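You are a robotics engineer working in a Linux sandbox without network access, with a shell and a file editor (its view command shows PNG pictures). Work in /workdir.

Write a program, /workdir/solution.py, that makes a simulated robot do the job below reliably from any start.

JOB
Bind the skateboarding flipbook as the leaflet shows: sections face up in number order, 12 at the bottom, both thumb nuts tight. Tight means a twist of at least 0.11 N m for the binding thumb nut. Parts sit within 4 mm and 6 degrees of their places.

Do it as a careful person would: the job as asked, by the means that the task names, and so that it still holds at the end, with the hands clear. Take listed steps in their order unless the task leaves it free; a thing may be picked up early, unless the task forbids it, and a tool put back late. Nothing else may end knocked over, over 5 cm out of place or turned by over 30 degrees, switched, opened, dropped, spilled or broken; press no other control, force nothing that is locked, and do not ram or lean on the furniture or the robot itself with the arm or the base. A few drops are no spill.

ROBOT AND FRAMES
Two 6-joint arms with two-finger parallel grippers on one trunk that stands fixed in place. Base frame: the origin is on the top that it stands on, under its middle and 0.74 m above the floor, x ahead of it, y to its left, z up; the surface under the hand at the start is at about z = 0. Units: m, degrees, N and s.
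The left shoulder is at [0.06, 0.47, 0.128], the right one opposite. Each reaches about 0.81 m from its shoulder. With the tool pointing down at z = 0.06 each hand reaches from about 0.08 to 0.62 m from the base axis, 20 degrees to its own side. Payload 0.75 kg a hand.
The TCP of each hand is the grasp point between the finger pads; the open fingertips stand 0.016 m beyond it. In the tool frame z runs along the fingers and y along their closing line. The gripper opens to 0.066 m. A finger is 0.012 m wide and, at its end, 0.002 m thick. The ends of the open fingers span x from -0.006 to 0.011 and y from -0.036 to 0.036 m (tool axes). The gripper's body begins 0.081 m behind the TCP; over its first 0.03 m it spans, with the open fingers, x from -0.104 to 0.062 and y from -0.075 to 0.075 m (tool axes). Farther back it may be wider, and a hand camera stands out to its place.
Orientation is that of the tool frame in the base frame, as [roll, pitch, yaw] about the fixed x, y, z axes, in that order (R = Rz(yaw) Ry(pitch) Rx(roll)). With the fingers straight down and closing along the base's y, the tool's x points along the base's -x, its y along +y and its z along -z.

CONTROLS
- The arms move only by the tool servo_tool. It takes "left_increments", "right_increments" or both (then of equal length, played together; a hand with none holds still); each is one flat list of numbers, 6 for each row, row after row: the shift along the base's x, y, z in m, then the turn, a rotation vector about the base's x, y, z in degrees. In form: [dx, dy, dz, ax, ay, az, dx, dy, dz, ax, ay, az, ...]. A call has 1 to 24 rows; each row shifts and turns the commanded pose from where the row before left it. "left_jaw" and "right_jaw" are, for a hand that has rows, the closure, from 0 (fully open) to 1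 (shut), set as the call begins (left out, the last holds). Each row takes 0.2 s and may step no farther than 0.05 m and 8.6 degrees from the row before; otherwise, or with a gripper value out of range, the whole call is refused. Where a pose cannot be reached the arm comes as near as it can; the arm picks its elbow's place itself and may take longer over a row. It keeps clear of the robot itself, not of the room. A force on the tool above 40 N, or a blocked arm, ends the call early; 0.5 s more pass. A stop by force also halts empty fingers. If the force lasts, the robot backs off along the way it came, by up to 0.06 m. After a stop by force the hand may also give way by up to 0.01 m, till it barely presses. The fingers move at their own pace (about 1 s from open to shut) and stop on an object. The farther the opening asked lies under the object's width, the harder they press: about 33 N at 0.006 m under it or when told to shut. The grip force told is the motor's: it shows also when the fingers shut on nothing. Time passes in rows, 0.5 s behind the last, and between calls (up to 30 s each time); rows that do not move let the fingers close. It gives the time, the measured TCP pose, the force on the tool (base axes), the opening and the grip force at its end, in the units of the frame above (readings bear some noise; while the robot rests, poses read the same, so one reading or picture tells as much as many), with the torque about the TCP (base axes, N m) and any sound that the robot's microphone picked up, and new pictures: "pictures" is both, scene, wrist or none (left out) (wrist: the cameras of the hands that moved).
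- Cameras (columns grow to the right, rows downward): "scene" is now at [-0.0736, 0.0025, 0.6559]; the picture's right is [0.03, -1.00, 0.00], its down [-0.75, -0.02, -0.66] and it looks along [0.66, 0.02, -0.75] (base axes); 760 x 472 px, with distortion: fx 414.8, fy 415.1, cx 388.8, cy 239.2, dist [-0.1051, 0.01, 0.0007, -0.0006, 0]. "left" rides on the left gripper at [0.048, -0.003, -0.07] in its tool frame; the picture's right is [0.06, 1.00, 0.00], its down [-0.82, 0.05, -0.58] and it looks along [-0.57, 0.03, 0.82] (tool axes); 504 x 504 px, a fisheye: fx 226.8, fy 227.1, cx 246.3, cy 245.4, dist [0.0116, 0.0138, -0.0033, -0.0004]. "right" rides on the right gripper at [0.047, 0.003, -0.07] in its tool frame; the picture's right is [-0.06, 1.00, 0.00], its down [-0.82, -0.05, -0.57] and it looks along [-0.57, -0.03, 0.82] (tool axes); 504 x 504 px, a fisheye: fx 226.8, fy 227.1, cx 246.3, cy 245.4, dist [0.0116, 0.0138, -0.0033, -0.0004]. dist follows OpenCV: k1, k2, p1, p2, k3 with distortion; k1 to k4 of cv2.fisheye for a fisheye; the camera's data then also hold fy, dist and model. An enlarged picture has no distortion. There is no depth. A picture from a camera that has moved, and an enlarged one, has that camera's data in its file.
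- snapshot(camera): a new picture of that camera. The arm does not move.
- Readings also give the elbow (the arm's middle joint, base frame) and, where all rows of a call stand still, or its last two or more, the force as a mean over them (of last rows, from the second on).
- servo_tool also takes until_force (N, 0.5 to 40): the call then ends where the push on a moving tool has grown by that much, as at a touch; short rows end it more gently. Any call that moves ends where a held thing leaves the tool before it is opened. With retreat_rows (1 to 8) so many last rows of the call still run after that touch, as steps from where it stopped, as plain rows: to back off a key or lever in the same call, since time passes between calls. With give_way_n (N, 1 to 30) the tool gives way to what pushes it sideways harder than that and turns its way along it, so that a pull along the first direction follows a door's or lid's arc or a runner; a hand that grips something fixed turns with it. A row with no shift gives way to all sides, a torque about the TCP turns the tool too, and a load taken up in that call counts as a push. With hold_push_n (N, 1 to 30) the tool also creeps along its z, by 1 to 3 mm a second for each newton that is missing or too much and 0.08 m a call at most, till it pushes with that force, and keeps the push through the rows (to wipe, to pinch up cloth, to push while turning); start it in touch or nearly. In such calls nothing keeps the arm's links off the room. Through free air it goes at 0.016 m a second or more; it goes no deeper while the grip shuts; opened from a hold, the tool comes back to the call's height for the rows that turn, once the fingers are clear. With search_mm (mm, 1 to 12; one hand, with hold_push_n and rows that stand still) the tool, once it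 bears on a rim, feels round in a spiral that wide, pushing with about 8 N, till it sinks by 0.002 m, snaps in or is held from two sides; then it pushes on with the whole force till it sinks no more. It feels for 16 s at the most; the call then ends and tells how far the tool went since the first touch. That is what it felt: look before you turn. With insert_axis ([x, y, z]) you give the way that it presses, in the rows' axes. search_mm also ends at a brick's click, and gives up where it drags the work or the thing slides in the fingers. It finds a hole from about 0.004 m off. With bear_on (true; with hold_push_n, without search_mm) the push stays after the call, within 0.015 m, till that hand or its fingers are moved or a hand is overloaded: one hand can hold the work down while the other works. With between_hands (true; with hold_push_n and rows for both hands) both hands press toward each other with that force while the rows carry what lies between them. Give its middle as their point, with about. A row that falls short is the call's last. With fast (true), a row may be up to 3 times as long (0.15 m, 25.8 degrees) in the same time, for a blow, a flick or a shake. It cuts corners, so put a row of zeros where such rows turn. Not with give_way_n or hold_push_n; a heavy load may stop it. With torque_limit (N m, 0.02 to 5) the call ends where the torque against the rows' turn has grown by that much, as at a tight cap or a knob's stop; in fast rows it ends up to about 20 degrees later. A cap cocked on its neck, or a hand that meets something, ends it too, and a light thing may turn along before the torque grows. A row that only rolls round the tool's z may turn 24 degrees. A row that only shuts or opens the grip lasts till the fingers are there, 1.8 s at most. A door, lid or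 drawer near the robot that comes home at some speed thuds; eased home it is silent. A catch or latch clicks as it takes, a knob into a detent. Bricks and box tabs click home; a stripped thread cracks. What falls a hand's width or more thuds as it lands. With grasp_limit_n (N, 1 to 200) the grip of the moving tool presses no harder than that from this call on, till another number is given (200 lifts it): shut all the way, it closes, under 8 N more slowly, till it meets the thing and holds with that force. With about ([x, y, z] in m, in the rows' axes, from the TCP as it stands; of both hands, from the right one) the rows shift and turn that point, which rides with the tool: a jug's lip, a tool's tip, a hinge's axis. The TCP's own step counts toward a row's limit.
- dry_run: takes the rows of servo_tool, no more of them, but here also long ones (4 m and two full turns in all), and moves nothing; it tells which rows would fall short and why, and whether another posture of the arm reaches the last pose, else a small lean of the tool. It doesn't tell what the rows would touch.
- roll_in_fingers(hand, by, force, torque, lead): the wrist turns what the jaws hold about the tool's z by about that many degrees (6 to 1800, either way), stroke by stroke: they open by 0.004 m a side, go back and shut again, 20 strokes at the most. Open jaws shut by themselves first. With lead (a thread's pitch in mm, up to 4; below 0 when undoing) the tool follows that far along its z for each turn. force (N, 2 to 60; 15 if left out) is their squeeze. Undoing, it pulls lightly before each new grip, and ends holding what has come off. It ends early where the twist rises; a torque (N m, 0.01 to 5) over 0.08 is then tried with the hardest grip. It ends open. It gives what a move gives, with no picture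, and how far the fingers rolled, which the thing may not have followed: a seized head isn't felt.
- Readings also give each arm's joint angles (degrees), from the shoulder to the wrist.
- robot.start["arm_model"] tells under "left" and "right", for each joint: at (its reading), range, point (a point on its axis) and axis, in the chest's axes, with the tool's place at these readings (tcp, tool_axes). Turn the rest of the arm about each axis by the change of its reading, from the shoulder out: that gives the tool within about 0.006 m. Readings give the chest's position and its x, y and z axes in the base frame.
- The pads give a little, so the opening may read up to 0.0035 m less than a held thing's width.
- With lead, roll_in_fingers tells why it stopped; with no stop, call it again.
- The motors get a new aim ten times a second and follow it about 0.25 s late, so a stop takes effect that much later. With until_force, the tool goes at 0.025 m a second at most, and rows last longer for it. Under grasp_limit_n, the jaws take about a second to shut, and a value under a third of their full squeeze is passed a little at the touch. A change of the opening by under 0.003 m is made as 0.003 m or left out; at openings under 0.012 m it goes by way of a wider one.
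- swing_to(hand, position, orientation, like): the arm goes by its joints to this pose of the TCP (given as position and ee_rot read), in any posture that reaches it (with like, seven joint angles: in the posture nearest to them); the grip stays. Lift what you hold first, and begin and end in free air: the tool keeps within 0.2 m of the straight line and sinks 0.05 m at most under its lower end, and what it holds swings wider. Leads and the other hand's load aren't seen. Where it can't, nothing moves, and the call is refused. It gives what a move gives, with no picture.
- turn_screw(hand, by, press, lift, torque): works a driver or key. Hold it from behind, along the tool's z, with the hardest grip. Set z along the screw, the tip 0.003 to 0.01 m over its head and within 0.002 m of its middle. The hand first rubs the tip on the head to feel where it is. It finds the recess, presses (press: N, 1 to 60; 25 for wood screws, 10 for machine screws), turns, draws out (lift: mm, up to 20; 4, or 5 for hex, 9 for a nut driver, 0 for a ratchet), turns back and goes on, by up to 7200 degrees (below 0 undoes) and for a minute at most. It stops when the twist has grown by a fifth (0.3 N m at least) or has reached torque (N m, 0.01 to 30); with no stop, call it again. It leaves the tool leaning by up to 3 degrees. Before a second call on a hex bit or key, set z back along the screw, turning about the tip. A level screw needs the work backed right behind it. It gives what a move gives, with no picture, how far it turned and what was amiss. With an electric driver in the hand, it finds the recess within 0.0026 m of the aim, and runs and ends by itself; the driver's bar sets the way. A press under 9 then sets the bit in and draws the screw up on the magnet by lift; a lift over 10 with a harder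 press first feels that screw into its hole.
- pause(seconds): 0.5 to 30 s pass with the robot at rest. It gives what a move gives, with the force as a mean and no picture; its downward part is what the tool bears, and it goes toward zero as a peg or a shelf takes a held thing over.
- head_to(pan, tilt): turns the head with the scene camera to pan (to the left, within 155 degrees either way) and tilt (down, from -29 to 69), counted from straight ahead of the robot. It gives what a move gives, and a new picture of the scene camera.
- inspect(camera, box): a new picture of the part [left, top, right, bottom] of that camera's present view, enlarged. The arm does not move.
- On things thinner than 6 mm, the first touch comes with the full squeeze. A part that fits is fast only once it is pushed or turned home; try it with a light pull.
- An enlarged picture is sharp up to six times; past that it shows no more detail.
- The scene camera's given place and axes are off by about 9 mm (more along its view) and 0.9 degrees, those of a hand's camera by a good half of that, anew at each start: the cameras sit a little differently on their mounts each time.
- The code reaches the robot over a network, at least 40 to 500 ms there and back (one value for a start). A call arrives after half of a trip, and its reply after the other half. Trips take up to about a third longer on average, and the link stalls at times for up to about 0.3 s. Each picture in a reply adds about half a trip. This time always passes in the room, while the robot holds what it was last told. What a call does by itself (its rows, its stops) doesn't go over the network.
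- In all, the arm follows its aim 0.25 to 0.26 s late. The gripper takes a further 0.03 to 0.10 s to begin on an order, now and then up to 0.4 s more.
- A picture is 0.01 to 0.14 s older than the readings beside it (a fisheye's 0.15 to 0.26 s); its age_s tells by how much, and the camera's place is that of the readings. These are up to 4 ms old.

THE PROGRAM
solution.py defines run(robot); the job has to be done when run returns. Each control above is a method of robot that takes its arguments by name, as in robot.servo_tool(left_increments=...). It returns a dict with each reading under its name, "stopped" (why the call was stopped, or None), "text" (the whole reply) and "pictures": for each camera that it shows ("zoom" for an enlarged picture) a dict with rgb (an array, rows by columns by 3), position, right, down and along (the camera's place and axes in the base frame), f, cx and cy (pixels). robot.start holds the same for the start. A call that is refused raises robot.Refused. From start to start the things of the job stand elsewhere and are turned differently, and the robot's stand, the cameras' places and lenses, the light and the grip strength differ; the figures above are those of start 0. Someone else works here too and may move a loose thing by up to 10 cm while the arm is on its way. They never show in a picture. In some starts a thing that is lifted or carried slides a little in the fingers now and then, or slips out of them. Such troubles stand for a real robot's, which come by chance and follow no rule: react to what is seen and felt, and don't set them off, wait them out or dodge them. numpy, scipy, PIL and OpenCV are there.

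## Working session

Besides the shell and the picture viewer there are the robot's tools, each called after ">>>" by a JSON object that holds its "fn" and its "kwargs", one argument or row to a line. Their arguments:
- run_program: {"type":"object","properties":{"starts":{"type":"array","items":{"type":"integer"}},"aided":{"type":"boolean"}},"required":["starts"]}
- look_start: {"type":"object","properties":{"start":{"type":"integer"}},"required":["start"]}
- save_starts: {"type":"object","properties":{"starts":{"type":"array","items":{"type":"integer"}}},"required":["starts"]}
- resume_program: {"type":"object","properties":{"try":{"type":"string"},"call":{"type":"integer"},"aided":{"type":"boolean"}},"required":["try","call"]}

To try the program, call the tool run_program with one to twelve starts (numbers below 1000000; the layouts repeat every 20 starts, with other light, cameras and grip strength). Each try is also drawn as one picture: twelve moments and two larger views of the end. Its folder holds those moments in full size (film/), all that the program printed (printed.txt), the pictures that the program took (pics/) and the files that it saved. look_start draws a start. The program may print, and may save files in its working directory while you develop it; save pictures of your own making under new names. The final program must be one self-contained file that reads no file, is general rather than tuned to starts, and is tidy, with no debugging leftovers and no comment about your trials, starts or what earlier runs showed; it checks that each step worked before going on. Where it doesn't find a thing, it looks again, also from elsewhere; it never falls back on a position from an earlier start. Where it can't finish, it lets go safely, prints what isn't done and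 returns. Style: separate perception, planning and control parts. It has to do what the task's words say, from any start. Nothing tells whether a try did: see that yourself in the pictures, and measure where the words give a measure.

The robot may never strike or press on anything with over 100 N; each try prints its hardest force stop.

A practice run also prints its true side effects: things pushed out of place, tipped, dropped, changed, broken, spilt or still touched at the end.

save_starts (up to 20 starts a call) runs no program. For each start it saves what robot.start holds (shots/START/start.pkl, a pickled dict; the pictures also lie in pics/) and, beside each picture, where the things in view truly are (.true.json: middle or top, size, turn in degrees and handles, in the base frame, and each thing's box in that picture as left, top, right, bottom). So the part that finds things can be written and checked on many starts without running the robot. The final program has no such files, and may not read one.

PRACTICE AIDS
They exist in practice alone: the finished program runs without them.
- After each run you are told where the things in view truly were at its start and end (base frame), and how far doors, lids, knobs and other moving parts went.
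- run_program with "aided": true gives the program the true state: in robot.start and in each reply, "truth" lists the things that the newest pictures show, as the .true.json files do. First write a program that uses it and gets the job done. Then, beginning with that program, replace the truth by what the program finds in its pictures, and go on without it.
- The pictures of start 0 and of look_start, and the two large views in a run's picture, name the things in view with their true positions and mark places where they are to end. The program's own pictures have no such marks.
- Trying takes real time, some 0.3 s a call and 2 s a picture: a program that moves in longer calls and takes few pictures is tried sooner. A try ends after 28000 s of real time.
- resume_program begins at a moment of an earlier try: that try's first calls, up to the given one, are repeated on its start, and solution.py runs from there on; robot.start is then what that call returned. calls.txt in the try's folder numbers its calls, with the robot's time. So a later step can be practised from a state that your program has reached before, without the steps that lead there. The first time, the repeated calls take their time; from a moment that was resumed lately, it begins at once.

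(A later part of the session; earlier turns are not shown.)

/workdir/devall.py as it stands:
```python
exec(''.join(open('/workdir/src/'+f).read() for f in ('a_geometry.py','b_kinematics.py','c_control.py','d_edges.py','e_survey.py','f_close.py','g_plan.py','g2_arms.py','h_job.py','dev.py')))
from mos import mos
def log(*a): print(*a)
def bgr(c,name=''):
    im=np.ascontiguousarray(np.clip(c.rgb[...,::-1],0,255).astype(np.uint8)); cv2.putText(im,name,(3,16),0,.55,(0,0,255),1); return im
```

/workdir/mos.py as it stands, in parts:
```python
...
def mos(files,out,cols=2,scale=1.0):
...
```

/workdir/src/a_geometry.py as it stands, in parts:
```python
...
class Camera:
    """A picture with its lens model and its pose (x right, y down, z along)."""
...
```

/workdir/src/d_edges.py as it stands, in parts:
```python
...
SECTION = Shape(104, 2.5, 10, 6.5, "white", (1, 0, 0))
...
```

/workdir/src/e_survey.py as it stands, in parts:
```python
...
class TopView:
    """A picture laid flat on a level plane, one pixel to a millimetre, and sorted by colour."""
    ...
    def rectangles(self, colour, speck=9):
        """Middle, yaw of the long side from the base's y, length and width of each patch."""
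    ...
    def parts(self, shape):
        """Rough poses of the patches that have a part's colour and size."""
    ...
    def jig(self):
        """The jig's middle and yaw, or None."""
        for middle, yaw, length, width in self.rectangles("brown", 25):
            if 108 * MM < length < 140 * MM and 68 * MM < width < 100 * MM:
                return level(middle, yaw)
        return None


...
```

>>> {"fn": "run_program", "kwargs": {
  "starts": [60,61,62,63,64,65,66,67,68,69,70,71],
  "aided": true
}}

```text
start 60: the program crashed; ended at 18 s after 8 calls; force stops 0; side effects: none; picture: runs/027_start60/film.png
truly, at the start (base frame, m): card section one middle [0.385, -0.22, 0.018], turned -90.0 degrees; card section two middle [0.275, 0.12, 0.018], turned -90.0 degrees; card section three middle [0.495, -0.355, 0.018], turned -90.0 degrees; card section four middle [0.385, 0.255, 0.018], turned -90.0 degrees; card section five middle [0.495, 0.255, 0.018], turned -90.0 degrees; card section six middle [0.275, -0.355, 0.018], turned -90.0 degrees; card section seven middle [0.275, 0.255, 0.018], turned -90.0 degrees; card section eight middle [0.495, -0.22, 0.018], turned -90.0 degrees; card section nine middle [0.385, 0.12, 0.018], turned -90.0 degrees; card section ten middle [0.495, 0.12, 0.018], turned -90.0 degrees; card section eleven middle [0.275, -0.22, 0.018], turned -90.0 degrees; card section twelve middle [0.385, -0.355, 0.018], turned -90.0 degrees; front cover middle [0.495, -0.05, 0.018], turned -90.0 degrees; spine bar middle [0.41, 0.005, 0.019], turned -90.0 degrees; binding thumb nut middle [0.419, -0.07, 0.016], turned -164.0 degrees; binding thumb nut middle [0.344, -0.142, 0.016], turned -50.0 degrees
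truly, at the end (base frame, m): card section one middle [0.385, -0.22, 0.018], turned -90.0 degrees; card section two middle [0.275, 0.12, 0.018], turned -90.0 degrees; card section three middle [0.495, -0.355, 0.018], turned -90.0 degrees; card section four middle [0.385, 0.255, 0.018], turned -90.0 degrees; card section five middle [0.495, 0.255, 0.018], turned -90.0 degrees; card section six middle [0.275, -0.355, 0.018], turned -90.0 degrees; card section seven middle [0.275, 0.255, 0.018], turned -90.0 degrees; card section eight middle [0.495, -0.22, 0.018], turned -90.0 degrees; card section nine middle [0.385, 0.12, 0.018], turned -90.0 degrees; card section ten middle [0.495, 0.12, 0.018], turned -90.0 degrees; card section eleven middle [0.275, -0.22, 0.018], turned -90.0 degrees; card section twelve middle [0.385, -0.355, 0.018], turned -90.0 degrees; front cover middle [0.495, -0.05, 0.018], turned -90.0 degrees; spine bar middle [0.41, 0.005, 0.019], turned -90.0 degrees; binding thumb nut middle [0.419, -0.07, 0.016], turned -164.0 degrees; binding thumb nut middle [0.344, -0.142, 0.016], turned -50.0 degrees
Traceback (most recent call last):
  File "solution.py", line 1768, in run
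    scene.survey()
    ~~~~~~~~~~~~^^
  File "solution.py", line 1266, in survey
    raise Unfinished("the jig and the parts aren't all to be seen")
<run_path>.Unfinished: the jig and the parts aren't all to be seen

During handling of the above exception, another exception occurred:

Traceback (most recent call last):
  File "solution.py", line 1779, in run
    print('FAIL',f[0],k,repr(e)); log(traceback.format_exc())
                 ^
UnboundLocalError: cannot access local variable 'f' where it is not associated with a value

start 61: the program ran to its end; ended at 379 s after 265 calls; force stops 0; side effects: none; picture: runs/027_start61/film.png
truly, at the start (base frame, m): card section one middle [0.385, -0.22, 0.018], turned -90.0 degrees; card section two middle [0.275, 0.12, 0.018], turned -90.0 degrees; card section three middle [0.495, -0.355, 0.018], turned -90.0 degrees; card section four middle [0.385, 0.255, 0.018], turned -90.0 degrees; card section five middle [0.495, 0.255, 0.018], turned -90.0 degrees; card section six middle [0.275, -0.355, 0.018], turned -90.0 degrees; card section seven middle [0.275, 0.255, 0.018], turned -90.0 degrees; card section eight middle [0.495, -0.22, 0.018], turned -90.0 degrees; card section nine middle [0.385, 0.12, 0.018], turned -90.0 degrees; card section ten middle [0.495, 0.12, 0.018], turned -90.0 degrees; card section eleven middle [0.275, -0.22, 0.018], turned -90.0 degrees; card section twelve middle [0.385, -0.355, 0.018], turned -90.0 degrees; front cover middle [0.495, -0.05, 0.018], turned -90.0 degrees; spine bar middle [0.41, 0.005, 0.019], turned -90.0 degrees; binding thumb nut middle [0.387, -0.041, 0.016], turned 140.0 degrees; binding thumb nut middle [0.37, -0.137, 0.016], turned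 107.0 degrees
truly, at the end (base frame, m): card section one middle [0.379, -0.219, 0.018], turned -87.0 degrees; card section two middle [0.275, 0.12, 0.018], turned -90.0 degrees; card section three middle [0.495, -0.355, 0.018], turned -90.0 degrees; card section four middle [0.385, 0.255, 0.018], turned -90.0 degrees; card section five middle [0.495, 0.255, 0.018], turned -90.0 degrees; card section six middle [0.275, -0.355, 0.018], turned -90.0 degrees; card section seven middle [0.275, 0.255, 0.018], turned -90.0 degrees; card section eight middle [0.495, -0.22, 0.018], turned -90.0 degrees; card section nine middle [0.385, 0.12, 0.018], turned -90.0 degrees; card section ten middle [0.309, -0.049, 0.032], turned -89.0 degrees; card section eleven middle [0.31, -0.049, 0.029], turned -90.0 degrees; card section twelve middle [0.309, -0.049, 0.026], turned -90.0 degrees; front cover middle [0.495, -0.05, 0.018], turned -90.0 degrees; spine bar middle [0.41, 0.005, 0.019], turned -90.0 degrees; binding thumb nut middle [0.387, -0.041, 0.016], turned 140.0 degrees; binding thumb nut middle [0.37, -0.137, 0.016], turned 107.0 degrees
section 12 carry 2 ok 68
section 11 carry 1 ok 59
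section 10 over 5 ok 84

start 62: the program ran to its end; ended at 1526 s after 1104 calls; force stops 0; side effects: none; picture: runs/027_start62/film.png
truly, at the start (base frame, m): card section one middle [0.385, -0.17, 0.018], turned -90.0 degrees; card section two middle [0.275, 0.17, 0.018], turned -90.0 degrees; card section three middle [0.495, -0.305, 0.018], turned -90.0 degrees; card section four middle [0.385, 0.305, 0.018], turned -90.0 degrees; card section five middle [0.495, 0.305, 0.018], turned -90.0 degrees; card section six middle [0.275, -0.305, 0.018], turned -90.0 degrees; card section seven middle [0.275, 0.305, 0.018], turned -90.0 degrees; card section eight middle [0.495, -0.17, 0.018], turned -90.0 degrees; card section nine middle [0.385, 0.17, 0.018], turned -90.0 degrees; card section ten middle [0.495, 0.17, 0.018], turned -90.0 degrees; card section eleven middle [0.275, -0.17, 0.018], turned -90.0 degrees; card section twelve middle [0.385, -0.305, 0.018], turned -90.0 degrees; front cover middle [0.495, 0.0, 0.018], turned -90.0 degrees; spine bar middle [0.41, 0.055, 0.019], turned -90.0 degrees; binding thumb nut middle [0.378, 0.017, 0.016], turned 120.0 degrees; binding thumb nut middle [0.372, -0.022, 0.016], turned 47.0 degrees
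truly, at the end (base frame, m): card section one middle [0.385, -0.17, 0.018], turned -90.0 degrees; card section two middle [0.275, 0.17, 0.018], turned -90.0 degrees; card section three middle [0.495, -0.305, 0.018], turned -90.0 degrees; card section four middle [0.385, 0.305, 0.018], turned -90.0 degrees; card section five middle [0.495, 0.305, 0.018], turned -90.0 degrees; card section six middle [0.275, -0.305, 0.018], turned -90.0 degrees; card section seven middle [0.275, 0.305, 0.018], turned -90.0 degrees; card section eight middle [0.495, -0.17, 0.018], turned -90.0 degrees; card section nine middle [0.385, 0.17, 0.018], turned -90.0 degrees; card section ten middle [0.498, 0.165, 0.021], turned -83.0 degrees; card section eleven middle [0.495, 0.186, 0.018], turned -83.0 degrees; card section twelve middle [0.311, -0.001, 0.026], turned -90.0 degrees; front cover middle [0.495, 0.0, 0.018], turned -90.0 degrees; spine bar middle [0.41, 0.055, 0.019], turned -90.0 degrees; binding thumb nut middle [0.378, 0.017, 0.016], turned 121.0 degrees; binding thumb nut middle [0.372, -0.022, 0.016], turned 47.0 degrees
section 12 carry 1 ok 57
section 11 over 5 ok 84
FAIL beside 4 Unfinished("the section 10 won't go over the posts")

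start 63: the program ran to its end; ended at 488 s after 328 calls; force stops 0; side effects: none; picture: runs/027_start63/film.png
truly, at the start (base frame, m): card section one middle [0.385, -0.22, 0.018], turned -90.0 degrees; card section two middle [0.275, 0.12, 0.018], turned -90.0 degrees; card section three middle [0.495, -0.355, 0.018], turned -90.0 degrees; card section four middle [0.385, 0.255, 0.018], turned -90.0 degrees; card section five middle [0.495, 0.255, 0.018], turned -90.0 degrees; card section six middle [0.275, -0.355, 0.018], turned -90.0 degrees; card section seven middle [0.275, 0.255, 0.018], turned -90.0 degrees; card section eight middle [0.495, -0.22, 0.018], turned -90.0 degrees; card section nine middle [0.385, 0.12, 0.018], turned -90.0 degrees; card section ten middle [0.495, 0.12, 0.018], turned -90.0 degrees; card section eleven middle [0.275, -0.22, 0.018], turned -90.0 degrees; card section twelve middle [0.385, -0.355, 0.018], turned -90.0 degrees; front cover middle [0.495, -0.05, 0.018], turned -90.0 degrees; spine bar middle [0.41, 0.005, 0.019], turned -90.0 degrees; binding thumb nut middle [0.41, -0.055, 0.016], turned -90.0 degrees; binding thumb nut middle [0.366, -0.075, 0.016], turned -30.0 degrees
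truly, at the end (base frame, m): card section one middle [0.385, -0.22, 0.018], turned -90.0 degrees; card section two middle [0.275, 0.12, 0.018], turned -90.0 degrees; card section three middle [0.495, -0.355, 0.018], turned -90.0 degrees; card section four middle [0.385, 0.255, 0.018], turned -90.0 degrees; card section five middle [0.495, 0.255, 0.018], turned -90.0 degrees; card section six middle [0.275, -0.355, 0.018], turned -90.0 degrees; card section seven middle [0.275, 0.255, 0.018], turned -90.0 degrees; card section eight middle [0.495, -0.22, 0.018], turned -90.0 degrees; card section nine middle [0.385, 0.12, 0.018], turned -93.0 degrees; card section ten middle [0.309, -0.05, 0.032], turned -90.0 degrees; card section eleven middle [0.31, -0.05, 0.029], turned -90.0 degrees; card section twelve middle [0.309, -0.05, 0.026], turned -90.0 degrees; front cover middle [0.495, -0.05, 0.018], turned -90.0 degrees; spine bar middle [0.408, 0.005, 0.019], turned -90.0 degrees; binding thumb nut middle [0.41, -0.055, 0.016], turned -90.0 degrees; binding thumb nut middle [0.366, -0.075, 0.016], turned -30.0 degrees
section 12 beside 4 ok 71
section 11 carry 1 ok 46
section 10 carry 3 ok 145

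start 64: the program ran to its end; ended at 266 s after 207 calls; force stops 0; side effects: none; picture: runs/027_start64/film.png
truly, at the start (base frame, m): card section one middle [0.385, -0.22, 0.018], turned -90.0 degrees; card section two middle [0.275, 0.12, 0.018], turned -90.0 degrees; card section three middle [0.495, -0.355, 0.018], turned -90.0 degrees; card section four middle [0.385, 0.255, 0.018], turned -90.0 degrees; card section five middle [0.495, 0.255, 0.018], turned -90.0 degrees; card section six middle [0.275, -0.355, 0.018], turned -90.0 degrees; card section seven middle [0.275, 0.255, 0.018], turned -90.0 degrees; card section eight middle [0.495, -0.22, 0.018], turned -90.0 degrees; card section nine middle [0.385, 0.12, 0.018], turned -90.0 degrees; card section ten middle [0.495, 0.12, 0.018], turned -90.0 degrees; card section eleven middle [0.275, -0.22, 0.018], turned -90.0 degrees; card section twelve middle [0.385, -0.355, 0.018], turned -90.0 degrees; front cover middle [0.495, -0.05, 0.018], turned -90.0 degrees; spine bar middle [0.41, 0.005, 0.019], turned -90.0 degrees; binding thumb nut middle [0.419, -0.074, 0.016], turned -46.0 degrees; binding thumb nut middle [0.359, -0.136, 0.016], turned 12.0 degrees
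truly, at the end (base frame, m): card section one middle [0.385, -0.22, 0.018], turned -90.0 degrees; card section two middle [0.275, 0.12, 0.018], turned -90.0 degrees; card section three middle [0.495, -0.355, 0.018], turned -90.0 degrees; card section four middle [0.385, 0.255, 0.018], turned -90.0 degrees; card section five middle [0.495, 0.255, 0.018], turned -90.0 degrees; card section six middle [0.275, -0.355, 0.018], turned -90.0 degrees; card section seven middle [0.275, 0.255, 0.018], turned -90.0 degrees; card section eight middle [0.495, -0.22, 0.018], turned -90.0 degrees; card section nine middle [0.384, 0.121, 0.018], turned -91.0 degrees; card section ten middle [0.31, -0.05, 0.032], turned -90.0 degrees; card section eleven middle [0.31, -0.05, 0.029], turned -90.0 degrees; card section twelve middle [0.309, -0.05, 0.026], turned -90.0 degrees; front cover middle [0.495, -0.05, 0.018], turned -90.0 degrees; spine bar middle [0.41, 0.005, 0.019], turned -90.0 degrees; binding thumb nut middle [0.419, -0.074, 0.016], turned -46.0 degrees; binding thumb nut middle [0.359, -0.136, 0.016], turned 12.0 degrees
section 12 carry 1 ok 57
section 11 lift 0 ok 30
section 10 carry 2 ok 66

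start 65: the program ran to its end; ended at 270 s after 208 calls; force stops 0; side effects: none; picture: runs/027_start65/film.png
truly, at the start (base frame, m): card section one middle [0.385, -0.22, 0.018], turned -90.0 degrees; card section two middle [0.275, 0.12, 0.018], turned -90.0 degrees; card section three middle [0.495, -0.355, 0.018], turned -90.0 degrees; card section four middle [0.385, 0.255, 0.018], turned -90.0 degrees; card section five middle [0.495, 0.255, 0.018], turned -90.0 degrees; card section six middle [0.275, -0.355, 0.018], turned -90.0 degrees; card section seven middle [0.275, 0.255, 0.018], turned -90.0 degrees; card section eight middle [0.495, -0.22, 0.018], turned -90.0 degrees; card section nine middle [0.385, 0.12, 0.018], turned -90.0 degrees; card section ten middle [0.495, 0.12, 0.018], turned -90.0 degrees; card section eleven middle [0.275, -0.22, 0.018], turned -90.0 degrees; card section twelve middle [0.385, -0.355, 0.018], turned -90.0 degrees; front cover middle [0.495, -0.05, 0.018], turned -90.0 degrees; spine bar middle [0.41, 0.005, 0.019], turned -90.0 degrees; binding thumb nut middle [0.401, -0.063, 0.016], turned -61.0 degrees; binding thumb nut middle [0.387, -0.109, 0.016], turned -49.0 degrees
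truly, at the end (base frame, m): card section one middle [0.385, -0.22, 0.018], turned -90.0 degrees; card section two middle [0.275, 0.12, 0.018], turned -90.0 degrees; card section three middle [0.495, -0.355, 0.018], turned -90.0 degrees; card section four middle [0.385, 0.255, 0.018], turned -90.0 degrees; card section five middle [0.495, 0.255, 0.018], turned -90.0 degrees; card section six middle [0.275, -0.355, 0.018], turned -90.0 degrees; card section seven middle [0.275, 0.255, 0.018], turned -90.0 degrees; card section eight middle [0.495, -0.22, 0.018], turned -90.0 degrees; card section nine middle [0.385, 0.12, 0.018], turned -90.0 degrees; card section ten middle [0.31, -0.048, 0.049], turned -89.0 degrees; card section eleven middle [0.309, -0.051, 0.029], turned -91.0 degrees; card section twelve middle [0.31, -0.051, 0.026], turned -91.0 degrees; front cover middle [0.495, -0.05, 0.018], turned -90.0 degrees; spine bar middle [0.41, 0.005, 0.019], turned -90.0 degrees; binding thumb nut middle [0.401, -0.063, 0.016], turned -61.0 degrees; binding thumb nut middle [0.387, -0.109, 0.016], turned -49.0 degrees
section 12 carry 1 ok 58
section 11 beside 4 ok 70
section 10 over 5 ok 26

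start 66: the program ran to its end; ended at 518 s after 311 calls; force stops 0; side effects: none; picture: runs/027_start66/film.png
truly, at the start (base frame, m): card section one middle [0.385, -0.22, 0.018], turned -90.0 degrees; card section two middle [0.275, 0.12, 0.018], turned -90.0 degrees; card section three middle [0.495, -0.355, 0.018], turned -90.0 degrees; card section four middle [0.385, 0.255, 0.018], turned -90.0 degrees; card section five middle [0.495, 0.255, 0.018], turned -90.0 degrees; card section six middle [0.275, -0.355, 0.018], turned -90.0 degrees; card section seven middle [0.275, 0.255, 0.018], turned -90.0 degrees; card section eight middle [0.495, -0.22, 0.018], turned -90.0 degrees; card section nine middle [0.385, 0.12, 0.018], turned -90.0 degrees; card section ten middle [0.495, 0.12, 0.018], turned -90.0 degrees; card section eleven middle [0.275, -0.22, 0.018], turned -90.0 degrees; card section twelve middle [0.385, -0.355, 0.018], turned -90.0 degrees; front cover middle [0.495, -0.05, 0.018], turned -90.0 degrees; spine bar middle [0.41, 0.005, 0.019], turned -90.0 degrees; binding thumb nut middle [0.375, -0.028, 0.016], turned 16.0 degrees; binding thumb nut middle [0.333, -0.172, 0.016], turned -165.0 degrees
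truly, at the end (base frame, m): card section one middle [0.382, -0.216, 0.018], turned -87.0 degrees; card section two middle [0.275, 0.12, 0.018], turned -90.0 degrees; card section three middle [0.495, -0.355, 0.018], turned -90.0 degrees; card section four middle [0.385, 0.255, 0.018], turned -90.0 degrees; card section five middle [0.495, 0.255, 0.018], turned -90.0 degrees; card section six middle [0.275, -0.355, 0.018], turned -90.0 degrees; card section seven middle [0.275, 0.255, 0.018], turned -90.0 degrees; card section eight middle [0.495, -0.22, 0.018], turned -90.0 degrees; card section nine middle [0.385, 0.12, 0.018], turned -90.0 degrees; card section ten middle [0.31, -0.049, 0.032], turned -89.0 degrees; card section eleven middle [0.311, -0.05, 0.029], turned -89.0 degrees; card section twelve middle [0.31, -0.05, 0.026], turned -90.0 degrees; front cover middle [0.495, -0.05, 0.018], turned -90.0 degrees; spine bar middle [0.41, 0.005, 0.019], turned -90.0 degrees; binding thumb nut middle [0.375, -0.028, 0.016], turned 16.0 degrees; binding thumb nut middle [0.333, -0.172, 0.016], turned -165.0 degrees
section 12 carry 2 ok 113
section 11 lift 0 ok 31
section 10 beside 4 ok 113

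start 67: the program ran to its end; ended at 274 s after 182 calls; force stops 0; side effects: none; picture: runs/027_start67/film.png
truly, at the start (base frame, m): card section one middle [0.285, -0.17, 0.018], turned -90.0 degrees; card section two middle [0.175, 0.17, 0.018], turned -90.0 degrees; card section three middle [0.395, -0.305, 0.018], turned -90.0 degrees; card section four middle [0.285, 0.305, 0.018], turned -90.0 degrees; card section five middle [0.395, 0.305, 0.018], turned -90.0 degrees; card section six middle [0.175, -0.305, 0.018], turned -90.0 degrees; card section seven middle [0.175, 0.305, 0.018], turned -90.0 degrees; card section eight middle [0.395, -0.17, 0.018], turned -90.0 degrees; card section nine middle [0.285, 0.17, 0.018], turned -90.0 degrees; card section ten middle [0.395, 0.17, 0.018], turned -90.0 degrees; card section eleven middle [0.175, -0.17, 0.018], turned -90.0 degrees; card section twelve middle [0.285, -0.305, 0.018], turned -90.0 degrees; front cover middle [0.395, 0.0, 0.018], turned -90.0 degrees; spine bar middle [0.31, 0.055, 0.019], turned -90.0 degrees; binding thumb nut middle [0.294, 0.019, 0.016], turned 139.0 degrees; binding thumb nut middle [0.332, -0.047, 0.016], turned 137.0 degrees
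truly, at the end (base frame, m): card section one middle [0.285, -0.17, 0.018], turned -90.0 degrees; card section two middle [0.175, 0.17, 0.018], turned -90.0 degrees; card section three middle [0.395, -0.305, 0.018], turned -90.0 degrees; card section four middle [0.285, 0.305, 0.018], turned -90.0 degrees; card section five middle [0.395, 0.305, 0.018], turned -90.0 degrees; card section six middle [0.175, -0.305, 0.018], turned -90.0 degrees; card section seven middle [0.175, 0.305, 0.018], turned -90.0 degrees; card section eight middle [0.395, -0.17, 0.018], turned -90.0 degrees; card section nine middle [0.285, 0.17, 0.018], turned -90.0 degrees; card section ten middle [0.21, 0.002, 0.049], turned -90.0 degrees; card section eleven middle [0.21, 0.0, 0.029], turned -90.0 degrees; card section twelve middle [0.209, -0.001, 0.026], turned -90.0 degrees; front cover middle [0.395, 0.0, 0.018], turned -90.0 degrees; spine bar middle [0.31, 0.055, 0.019], turned -90.0 degrees; binding thumb nut middle [0.294, 0.019, 0.016], turned 139.0 degrees; binding thumb nut middle [0.332, -0.047, 0.016], turned 137.0 degrees
section 12 lift 0 ok 37
section 11 carry 2 ok 66
section 10 over 5 ok 25

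start 68: the program ran to its end; ended at 1846 s after 1046 calls; force stops 0; side effects: none; picture: runs/027_start68/film.png
truly, at the start (base frame, m): card section one middle [0.335, -0.17, 0.018], turned -90.0 degrees; card section two middle [0.225, 0.17, 0.018], turned -90.0 degrees; card section three middle [0.445, -0.305, 0.018], turned -90.0 degrees; card section four middle [0.335, 0.305, 0.018], turned -90.0 degrees; card section five middle [0.445, 0.305, 0.018], turned -90.0 degrees; card section six middle [0.225, -0.305, 0.018], turned -90.0 degrees; card section seven middle [0.225, 0.305, 0.018], turned -90.0 degrees; card section eight middle [0.445, -0.17, 0.018], turned -90.0 degrees; card section nine middle [0.335, 0.17, 0.018], turned -90.0 degrees; card section ten middle [0.445, 0.17, 0.018], turned -90.0 degrees; card section eleven middle [0.225, -0.17, 0.018], turned -90.0 degrees; card section twelve middle [0.335, -0.305, 0.018], turned -90.0 degrees; front cover middle [0.445, 0.0, 0.018], turned -90.0 degrees; spine bar middle [0.36, 0.055, 0.019], turned -90.0 degrees; binding thumb nut middle [0.345, -0.066, 0.016], turned -140.0 degrees; binding thumb nut middle [0.277, -0.087, 0.016], turned -57.0 degrees
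truly, at the end (base frame, m): card section one middle [0.335, -0.17, 0.018], turned -90.0 degrees; card section two middle [0.225, 0.17, 0.018], turned -90.0 degrees; card section three middle [0.445, -0.305, 0.018], turned -90.0 degrees; card section four middle [0.335, 0.305, 0.018], turned -90.0 degrees; card section five middle [0.445, 0.305, 0.018], turned -90.0 degrees; card section six middle [0.225, -0.305, 0.018], turned -90.0 degrees; card section seven middle [0.225, 0.305, 0.018], turned -90.0 degrees; card section eight middle [0.445, -0.17, 0.018], turned -90.0 degrees; card section nine middle [0.335, 0.17, 0.018], turned -90.0 degrees; card section ten middle [0.447, 0.169, 0.021], turned -83.0 degrees; card section eleven middle [0.444, 0.191, 0.018], turned -83.0 degrees; card section twelve middle [0.261, -0.001, 0.026], turned -90.0 degrees; front cover middle [0.445, 0.0, 0.018], turned -90.0 degrees; spine bar middle [0.36, 0.055, 0.019], turned -90.0 degrees; binding thumb nut middle [0.345, -0.066, 0.016], turned -140.0 degrees; binding thumb nut middle [0.277, -0.087, 0.016], turned -57.0 degrees
section 12 carry 1 ok 47
section 11 carry 2 ok 71
FAIL beside 4 Unfinished("the section 10 won't go over the posts")

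start 69: the program ran to its end; ended at 273 s after 193 calls; force stops 0; side effects: none; picture: runs/027_start69/film.png
truly, at the start (base frame, m): card section one middle [0.385, -0.22, 0.018], turned -90.0 degrees; card section two middle [0.275, 0.12, 0.018], turned -90.0 degrees; card section three middle [0.495, -0.355, 0.018], turned -90.0 degrees; card section four middle [0.385, 0.255, 0.018], turned -90.0 degrees; card section five middle [0.495, 0.255, 0.018], turned -90.0 degrees; card section six middle [0.275, -0.355, 0.018], turned -90.0 degrees; card section seven middle [0.275, 0.255, 0.018], turned -90.0 degrees; card section eight middle [0.495, -0.22, 0.018], turned -90.0 degrees; card section nine middle [0.385, 0.12, 0.018], turned -90.0 degrees; card section ten middle [0.495, 0.12, 0.018], turned -90.0 degrees; card section eleven middle [0.275, -0.22, 0.018], turned -90.0 degrees; card section twelve middle [0.385, -0.355, 0.018], turned -90.0 degrees; front cover middle [0.495, -0.05, 0.018], turned -90.0 degrees; spine bar middle [0.41, 0.005, 0.019], turned -90.0 degrees; binding thumb nut middle [0.386, -0.033, 0.016], turned -79.0 degrees; binding thumb nut middle [0.439, -0.156, 0.016], turned -127.0 degrees
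truly, at the end (base frame, m): card section one middle [0.385, -0.22, 0.018], turned -90.0 degrees; card section two middle [0.275, 0.12, 0.018], turned -90.0 degrees; card section three middle [0.495, -0.355, 0.018], turned -90.0 degrees; card section four middle [0.385, 0.255, 0.018], turned -90.0 degrees; card section five middle [0.495, 0.255, 0.018], turned -90.0 degrees; card section six middle [0.275, -0.355, 0.018], turned -90.0 degrees; card section seven middle [0.275, 0.255, 0.018], turned -90.0 degrees; card section eight middle [0.495, -0.22, 0.018], turned -90.0 degrees; card section nine middle [0.385, 0.12, 0.018], turned -90.0 degrees; card section ten middle [0.31, -0.05, 0.032], turned -89.0 degrees; card section eleven middle [0.309, -0.05, 0.029], turned -91.0 degrees; card section twelve middle [0.309, -0.05, 0.026], turned -91.0 degrees; front cover middle [0.495, -0.05, 0.018], turned -90.0 degrees; spine bar middle [0.41, 0.005, 0.019], turned -90.0 degrees; binding thumb nut middle [0.386, -0.033, 0.016], turned -79.0 degrees; binding thumb nut middle [0.439, -0.156, 0.016], turned -127.0 degrees
section 12 beside 4 ok 72
section 11 lift 0 ok 40
section 10 over 5 ok 27

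start 70: the program ran to its end; ended at 402 s after 263 calls; force stops 0; side effects: none; picture: runs/027_start70/film.png
truly, at the start (base frame, m): card section one middle [0.385, -0.22, 0.018], turned -90.0 degrees; card section two middle [0.275, 0.12, 0.018], turned -90.0 degrees; card section three middle [0.495, -0.355, 0.018], turned -90.0 degrees; card section four middle [0.385, 0.255, 0.018], turned -90.0 degrees; card section five middle [0.495, 0.255, 0.018], turned -90.0 degrees; card section six middle [0.275, -0.355, 0.018], turned -90.0 degrees; card section seven middle [0.275, 0.255, 0.018], turned -90.0 degrees; card section eight middle [0.495, -0.22, 0.018], turned -90.0 degrees; card section nine middle [0.385, 0.12, 0.018], turned -90.0 degrees; card section ten middle [0.495, 0.12, 0.018], turned -90.0 degrees; card section eleven middle [0.275, -0.22, 0.018], turned -90.0 degrees; card section twelve middle [0.385, -0.355, 0.018], turned -90.0 degrees; front cover middle [0.495, -0.05, 0.018], turned -90.0 degrees; spine bar middle [0.41, 0.005, 0.019], turned -90.0 degrees; binding thumb nut middle [0.379, -0.062, 0.016], turned 142.0 degrees; binding thumb nut middle [0.438, -0.201, 0.016], turned 171.0 degrees
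truly, at the end (base frame, m): card section one middle [0.385, -0.22, 0.018], turned -90.0 degrees; card section two middle [0.275, 0.12, 0.018], turned -90.0 degrees; card section three middle [0.495, -0.355, 0.018], turned -90.0 degrees; card section four middle [0.385, 0.255, 0.018], turned -90.0 degrees; card section five middle [0.495, 0.255, 0.018], turned -90.0 degrees; card section six middle [0.275, -0.355, 0.018], turned -90.0 degrees; card section seven middle [0.275, 0.255, 0.018], turned -90.0 degrees; card section eight middle [0.495, -0.22, 0.018], turned -90.0 degrees; card section nine middle [0.385, 0.12, 0.018], turned -90.0 degrees; card section ten middle [0.31, -0.049, 0.032], turned -89.0 degrees; card section eleven middle [0.31, -0.05, 0.029], turned -90.0 degrees; card section twelve middle [0.31, -0.05, 0.026], turned -89.0 degrees; front cover middle [0.495, -0.05, 0.018], turned -90.0 degrees; spine bar middle [0.41, 0.005, 0.019], turned -90.0 degrees; binding thumb nut middle [0.379, -0.062, 0.016], turned 142.0 degrees; binding thumb nut middle [0.438, -0.201, 0.016], turned 171.0 degrees
section 12 over 5 ok 78
section 11 lift 0 ok 39
section 10 beside 4 ok 92

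start 71: the program ran to its end; ended at 284 s after 222 calls; force stops 0; side effects: none; picture: runs/027_start71/film.png
truly, at the start (base frame, m): card section one middle [0.385, -0.22, 0.018], turned -90.0 degrees; card section two middle [0.275, 0.12, 0.018], turned -90.0 degrees; card section three middle [0.495, -0.355, 0.018], turned -90.0 degrees; card section four middle [0.385, 0.255, 0.018], turned -90.0 degrees; card section five middle [0.495, 0.255, 0.018], turned -90.0 degrees; card section six middle [0.275, -0.355, 0.018], turned -90.0 degrees; card section seven middle [0.275, 0.255, 0.018], turned -90.0 degrees; card section eight middle [0.495, -0.22, 0.018], turned -90.0 degrees; card section nine middle [0.385, 0.12, 0.018], turned -90.0 degrees; card section ten middle [0.495, 0.12, 0.018], turned -90.0 degrees; card section eleven middle [0.275, -0.22, 0.018], turned -90.0 degrees; card section twelve middle [0.385, -0.355, 0.018], turned -90.0 degrees; front cover middle [0.495, -0.05, 0.018], turned -90.0 degrees; spine bar middle [0.41, 0.005, 0.019], turned -90.0 degrees; binding thumb nut middle [0.441, -0.068, 0.016], turned 37.0 degrees; binding thumb nut middle [0.368, -0.09, 0.016], turned -162.0 degrees
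truly, at the end (base frame, m): card section one middle [0.385, -0.22, 0.018], turned -90.0 degrees; card section two middle [0.275, 0.12, 0.018], turned -90.0 degrees; card section three middle [0.495, -0.355, 0.018], turned -90.0 degrees; card section four middle [0.385, 0.255, 0.018], turned -90.0 degrees; card section five middle [0.495, 0.255, 0.018], turned -90.0 degrees; card section six middle [0.275, -0.355, 0.018], turned -90.0 degrees; card section seven middle [0.275, 0.255, 0.018], turned -90.0 degrees; card section eight middle [0.495, -0.22, 0.018], turned -90.0 degrees; card section nine middle [0.385, 0.12, 0.018], turned -90.0 degrees; card section ten middle [0.31, -0.051, 0.032], turned -89.0 degrees; card section eleven middle [0.31, -0.051, 0.029], turned -90.0 degrees; card section twelve middle [0.31, -0.05, 0.026], turned -90.0 degrees; front cover middle [0.495, -0.05, 0.018], turned -90.0 degrees; spine bar middle [0.41, 0.005, 0.019], turned -90.0 degrees; binding thumb nut middle [0.441, -0.068, 0.016], turned 37.0 degrees; binding thumb nut middle [0.368, -0.09, 0.016], turned -162.0 degrees
section 12 lift 0 ok 41
section 11 carry 2 ok 75
section 10 carry 1 ok 52
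```

```bash
cd /workdir && ls runs/027_start60/pics && cat runs/027_start60/calls.txt | cut -c1-160 && cat > o8.py <<'E'
exec(open('devall.py').read())
import glob,json,time
from PIL import Image
def load(f):
    d=json.load(open(f[:-4]+'.json')); d['rgb']=np.array(Image.open(f).convert('RGB')); return Camera(d)
ims=[]
for f in sorted(glob.glob('runs/027_start60/pics/*scene.png'))[1:3]:
    c=load(f); v=TopView(c,[0.36,0],(0.3,0.56))
    print(len(v.parts(SECTION)),[(round(r[2]*1e3),round(r[3]*1e3)) for r in v.rectangles('white')],v.jig())
    ims.append(bgr(c)); m=np.dstack([v.masks[k] for k in ('black','white','brown')]).astype(np.uint8)*200+v.on_mat[...,None]*40; ims.append(cv2.resize(m[::-1,::-1],(760,472)))
mos(ims,'pics/a.png',2,1)
E
python o8.py
```

```text
000_left.json
000_left.png
000_right.json
000_right.png
000_scene.json
000_scene.png
006_scene.json
006_scene.png
007_scene.json
007_scene.png
008_scene.json
008_scene.png
009_scene.json
009_scene.png
1 1.0 s swing_to
2 4.9 s servo_tool
3 6.0 s swing_to
4 10.1 s servo_tool
5 11.7 s head_to
6 13.6 s head_to
7 15.6 s head_to
8 17.6 s head_to
8 [(106, 59), (106, 60), (104, 59), (104, 59), (107, 59), (26, 16), (107, 60), (104, 59), (105, 59), (601, 190)] <__main__.Pose object at 0x7ff983f0ec90>
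8 [(107, 60), (107, 61), (105, 60), (107, 62), (9, 9), (107, 59), (108, 60), (104, 59), (105, 59), (606, 187)] <__main__.Pose object at 0x7ff983f0e870>
```

View /workdir/pics/a.png

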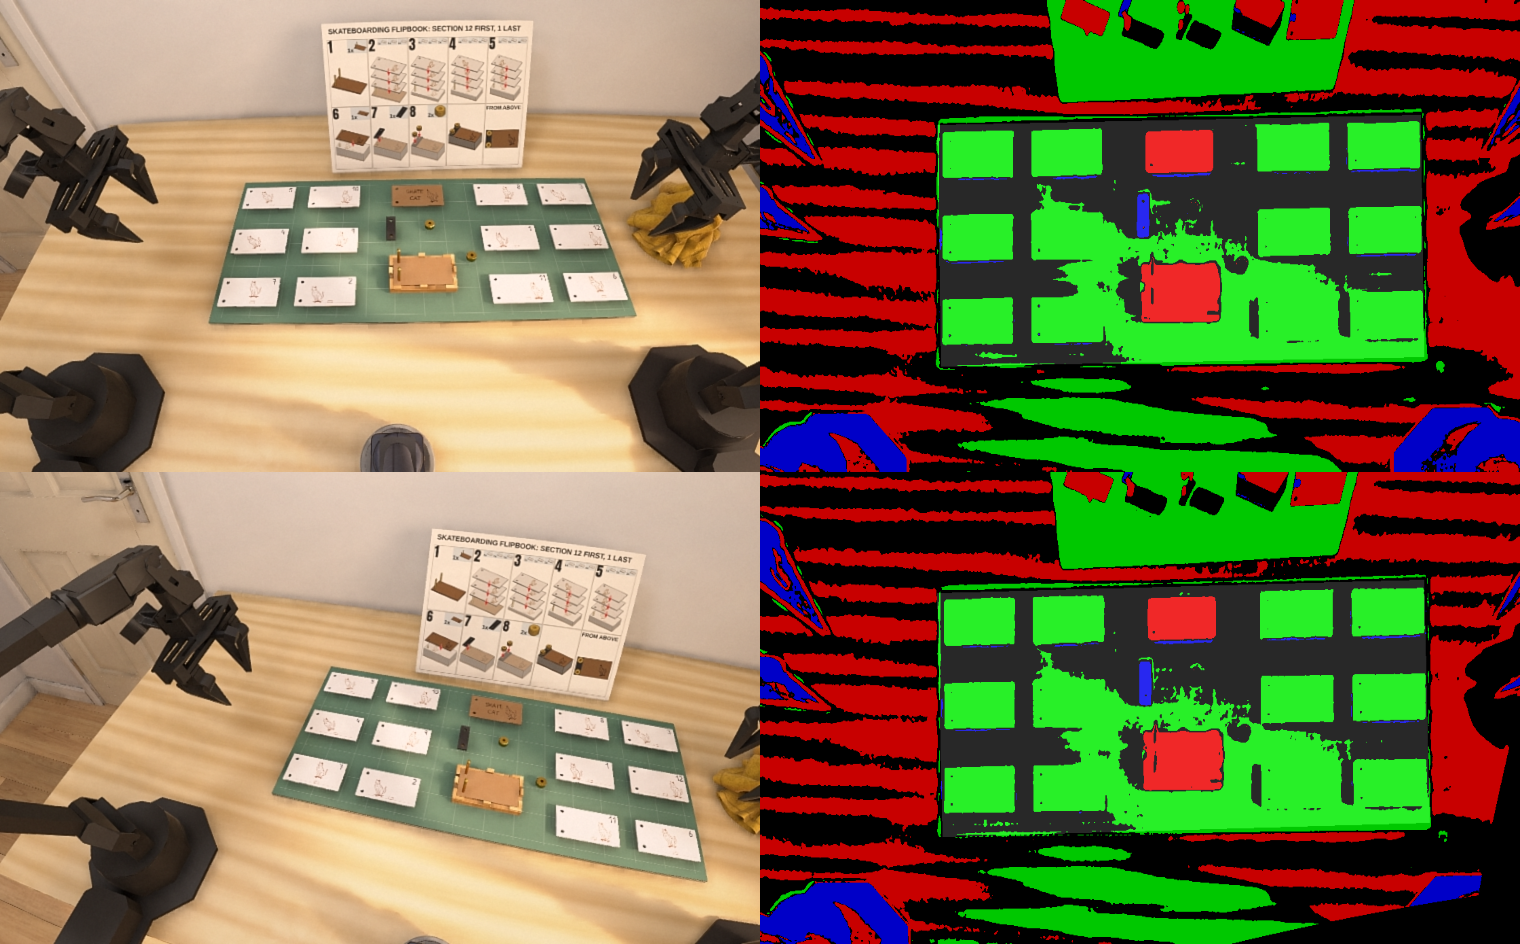

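>>> {"fn": "save_starts", "kwargs": {
  "starts": [100,101,102,103,104,105,106,107,108,109,110,111,112,113,114,115,116,117,118,119]
}}

```text
shots/100: start.pkl, pics/000_scene.true.json, pics/000_right.true.json, pics/000_left.true.json
shots/101: start.pkl, pics/000_scene.true.json, pics/000_right.true.json, pics/000_left.true.json
shots/102: start.pkl, pics/000_scene.true.json, pics/000_right.true.json, pics/000_left.true.json
shots/103: start.pkl, pics/000_scene.true.json, pics/000_right.true.json, pics/000_left.true.json
shots/104: start.pkl, pics/000_scene.true.json, pics/000_right.true.json, pics/000_left.true.json
shots/105: start.pkl, pics/000_scene.true.json, pics/000_right.true.json, pics/000_left.true.json
shots/106: start.pkl, pics/000_scene.true.json, pics/000_right.true.json, pics/000_left.true.json
shots/107: start.pkl, pics/000_scene.true.json, pics/000_right.true.json, pics/000_left.true.json
shots/108: start.pkl, pics/000_scene.true.json, pics/000_right.true.json, pics/000_left.true.json
shots/109: start.pkl, pics/000_scene.true.json, pics/000_right.true.json, pics/000_left.true.json
shots/110: start.pkl, pics/000_scene.true.json, pics/000_right.true.json, pics/000_left.true.json
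shots/111: start.pkl, pics/000_scene.true.json, pics/000_right.true.json, pics/000_left.true.json
shots/112: start.pkl, pics/000_scene.true.json, pics/000_right.true.json, pics/000_left.true.json
shots/113: start.pkl, pics/000_scene.true.json, pics/000_right.true.json, pics/000_left.true.json
shots/114: start.pkl, pics/000_scene.true.json, pics/000_right.true.json, pics/000_left.true.json
shots/115: start.pkl, pics/000_scene.true.json, pics/000_right.true.json, pics/000_left.true.json
shots/116: start.pkl, pics/000_scene.true.json, pics/000_right.true.json, pics/000_left.true.json
shots/117: start.pkl, pics/000_scene.true.json, pics/000_right.true.json, pics/000_left.true.json
shots/118: start.pkl, pics/000_scene.true.json, pics/000_right.true.json, pics/000_left.true.json
shots/119: start.pkl, pics/000_scene.true.json, pics/000_right.true.json, pics/000_left.true.json
```

>>> {"fn": "save_starts", "kwargs": {
  "starts": [120,121,122,123,124,125,126,127,128,129,130,131,132,133,134,135,136,137,138,139]
}}

```text
shots/120: start.pkl, pics/000_scene.true.json, pics/000_right.true.json, pics/000_left.true.json
shots/121: start.pkl, pics/000_scene.true.json, pics/000_right.true.json, pics/000_left.true.json
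shots/122: start.pkl, pics/000_scene.true.json, pics/000_right.true.json, pics/000_left.true.json
shots/123: start.pkl, pics/000_scene.true.json, pics/000_right.true.json, pics/000_left.true.json
shots/124: start.pkl, pics/000_scene.true.json, pics/000_right.true.json, pics/000_left.true.json
shots/125: start.pkl, pics/000_scene.true.json, pics/000_right.true.json, pics/000_left.true.json
shots/126: start.pkl, pics/000_scene.true.json, pics/000_right.true.json, pics/000_left.true.json
shots/127: start.pkl, pics/000_scene.true.json, pics/000_right.true.json, pics/000_left.true.json
shots/128: start.pkl, pics/000_scene.true.json, pics/000_right.true.json, pics/000_left.true.json
shots/129: start.pkl, pics/000_scene.true.json, pics/000_right.true.json, pics/000_left.true.json
shots/130: start.pkl, pics/000_scene.true.json, pics/000_right.true.json, pics/000_left.true.json
shots/131: start.pkl, pics/000_scene.true.json, pics/000_right.true.json, pics/000_left.true.json
shots/132: start.pkl, pics/000_scene.true.json, pics/000_right.true.json, pics/000_left.true.json
shots/133: start.pkl, pics/000_scene.true.json, pics/000_right.true.json, pics/000_left.true.json
shots/134: start.pkl, pics/000_scene.true.json, pics/000_right.true.json, pics/000_left.true.json
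shots/135: start.pkl, pics/000_scene.true.json, pics/000_right.true.json, pics/000_left.true.json
shots/136: start.pkl, pics/000_scene.true.json, pics/000_right.true.json, pics/000_left.true.json
shots/137: start.pkl, pics/000_scene.true.json, pics/000_right.true.json, pics/000_left.true.json
shots/138: start.pkl, pics/000_scene.true.json, pics/000_right.true.json, pics/000_left.true.json
shots/139: start.pkl, pics/000_scene.true.json, pics/000_right.true.json, pics/000_left.true.json
```

>>> {"fn": "save_starts", "kwargs": {
  "starts": [140,141,142,143,144,145,146,147,148,149,150,151,152,153,154,155,156,157,158,159]
}}

```text
shots/140: start.pkl, pics/000_scene.true.json, pics/000_right.true.json, pics/000_left.true.json
shots/141: start.pkl, pics/000_scene.true.json, pics/000_right.true.json, pics/000_left.true.json
shots/142: start.pkl, pics/000_scene.true.json, pics/000_right.true.json, pics/000_left.true.json
shots/143: start.pkl, pics/000_scene.true.json, pics/000_right.true.json, pics/000_left.true.json
shots/144: start.pkl, pics/000_scene.true.json, pics/000_right.true.json, pics/000_left.true.json
shots/145: start.pkl, pics/000_scene.true.json, pics/000_right.true.json, pics/000_left.true.json
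shots/146: start.pkl, pics/000_scene.true.json, pics/000_right.true.json, pics/000_left.true.json
shots/147: start.pkl, pics/000_scene.true.json, pics/000_right.true.json, pics/000_left.true.json
shots/148: start.pkl, pics/000_scene.true.json, pics/000_right.true.json, pics/000_left.true.json
shots/149: start.pkl, pics/000_scene.true.json, pics/000_right.true.json, pics/000_left.true.json
shots/150: start.pkl, pics/000_scene.true.json, pics/000_right.true.json, pics/000_left.true.json
shots/151: start.pkl, pics/000_scene.true.json, pics/000_right.true.json, pics/000_left.true.json
shots/152: start.pkl, pics/000_scene.true.json, pics/000_right.true.json, pics/000_left.true.json
shots/153: start.pkl, pics/000_scene.true.json, pics/000_right.true.json, pics/000_left.true.json
shots/154: start.pkl, pics/000_scene.true.json, pics/000_right.true.json, pics/000_left.true.json
shots/155: start.pkl, pics/000_scene.true.json, pics/000_right.true.json, pics/000_left.true.json
shots/156: start.pkl, pics/000_scene.true.json, pics/000_right.true.json, pics/000_left.true.json
shots/157: start.pkl, pics/000_scene.true.json, pics/000_right.true.json, pics/000_left.true.json
shots/158: start.pkl, pics/000_scene.true.json, pics/000_right.true.json, pics/000_left.true.json
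shots/159: start.pkl, pics/000_scene.true.json, pics/000_right.true.json, pics/000_left.true.json
```

>>> {"fn": "save_starts", "kwargs": {
  "starts": [160,161,162,163,164,165,166,167,168,169,170,171,172,173,174,175,176,177,178,60]
}}

```text
shots/160: start.pkl, pics/000_scene.true.json, pics/000_right.true.json, pics/000_left.true.json
shots/161: start.pkl, pics/000_scene.true.json, pics/000_right.true.json, pics/000_left.true.json
shots/162: start.pkl, pics/000_scene.true.json, pics/000_right.true.json, pics/000_left.true.json
shots/163: start.pkl, pics/000_scene.true.json, pics/000_right.true.json, pics/000_left.true.json
shots/164: start.pkl, pics/000_scene.true.json, pics/000_right.true.json, pics/000_left.true.json
shots/165: start.pkl, pics/000_scene.true.json, pics/000_right.true.json, pics/000_left.true.json
shots/166: start.pkl, pics/000_scene.true.json, pics/000_right.true.json, pics/000_left.true.json
shots/167: start.pkl, pics/000_scene.true.json, pics/000_right.true.json, pics/000_left.true.json
shots/168: start.pkl, pics/000_scene.true.json, pics/000_right.true.json, pics/000_left.true.json
shots/169: start.pkl, pics/000_scene.true.json, pics/000_right.true.json, pics/000_left.true.json
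shots/170: start.pkl, pics/000_scene.true.json, pics/000_right.true.json, pics/000_left.true.json
shots/171: start.pkl, pics/000_scene.true.json, pics/000_right.true.json, pics/000_left.true.json
shots/172: start.pkl, pics/000_scene.true.json, pics/000_right.true.json, pics/000_left.true.json
shots/173: start.pkl, pics/000_scene.true.json, pics/000_right.true.json, pics/000_left.true.json
shots/174: start.pkl, pics/000_scene.true.json, pics/000_right.true.json, pics/000_left.true.json
shots/175: start.pkl, pics/000_scene.true.json, pics/000_right.true.json, pics/000_left.true.json
shots/176: start.pkl, pics/000_scene.true.json, pics/000_right.true.json, pics/000_left.true.json
shots/177: start.pkl, pics/000_scene.true.json, pics/000_right.true.json, pics/000_left.true.json
shots/178: start.pkl, pics/000_scene.true.json, pics/000_right.true.json, pics/000_left.true.json
shots/60: start.pkl, pics/000_scene.true.json, pics/000_right.true.json, pics/000_left.true.json
```

```bash
cd /workdir && cat > o9.py <<'E'
exec(open('devall.py').read())
import glob,json,os
ims=[]
S=sorted(int(d) for d in os.listdir('shots'))
for s in S:
    im=cv2.imread(f'shots/{s}/pics/000_scene.png')[150:400,150:640]
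    im=cv2.resize(im,None,fx=.4,fy=.4,interpolation=cv2.INTER_AREA); cv2.putText(im,str(s),(2,12),0,.4,(0,0,255),1); ims.append(im)
mos(ims,'pics/a.png',8,1)
E
python o9.py; python -c "
import json;d=json.load(open('/workdir/shots/100/pics/000_scene.true.json'));print(type(d), (d if isinstance(d,list) else d.get('things',d))[:2] if isinstance(d,list) else list(d.items())[:2])" | cut -c1-700
```

```text
<class 'dict'> [('time_s', 0.0), ('things', [{'name': 'card section one', 'centre': [0.385, -0.22, 0.018], 'size': [0.104, 0.056, 0.003], 'yaw': -90.0, 'tilt': 0, 'foot_top_z': [0.017, 0.02], 'box': [455, 203, 511, 228]}, {'name': 'card section two', 'centre': [0.275, 0.12, 0.018], 'size': [0.104, 0.056, 0.003], 'yaw': -90.0, 'tilt': 0, 'foot_top_z': [0.017, 0.02], 'box': [281, 255, 339, 283]}, {'name': 'card section three', 'centre': [0.495, -0.355, 0.018], 'size': [0.104, 0.056, 0.003], 'yaw': -90.0, 'tilt': 0, 'foot_top_z': [0.017, 0.02], 'box': [507, 163, 559, 184]}, {'name': 'card section four', 'centre': [0.385, 0.255, 0.018], 'size': [0.104, 0.056, 0.003], 'yaw': -90.0, 'tilt': 0, 'fo
```

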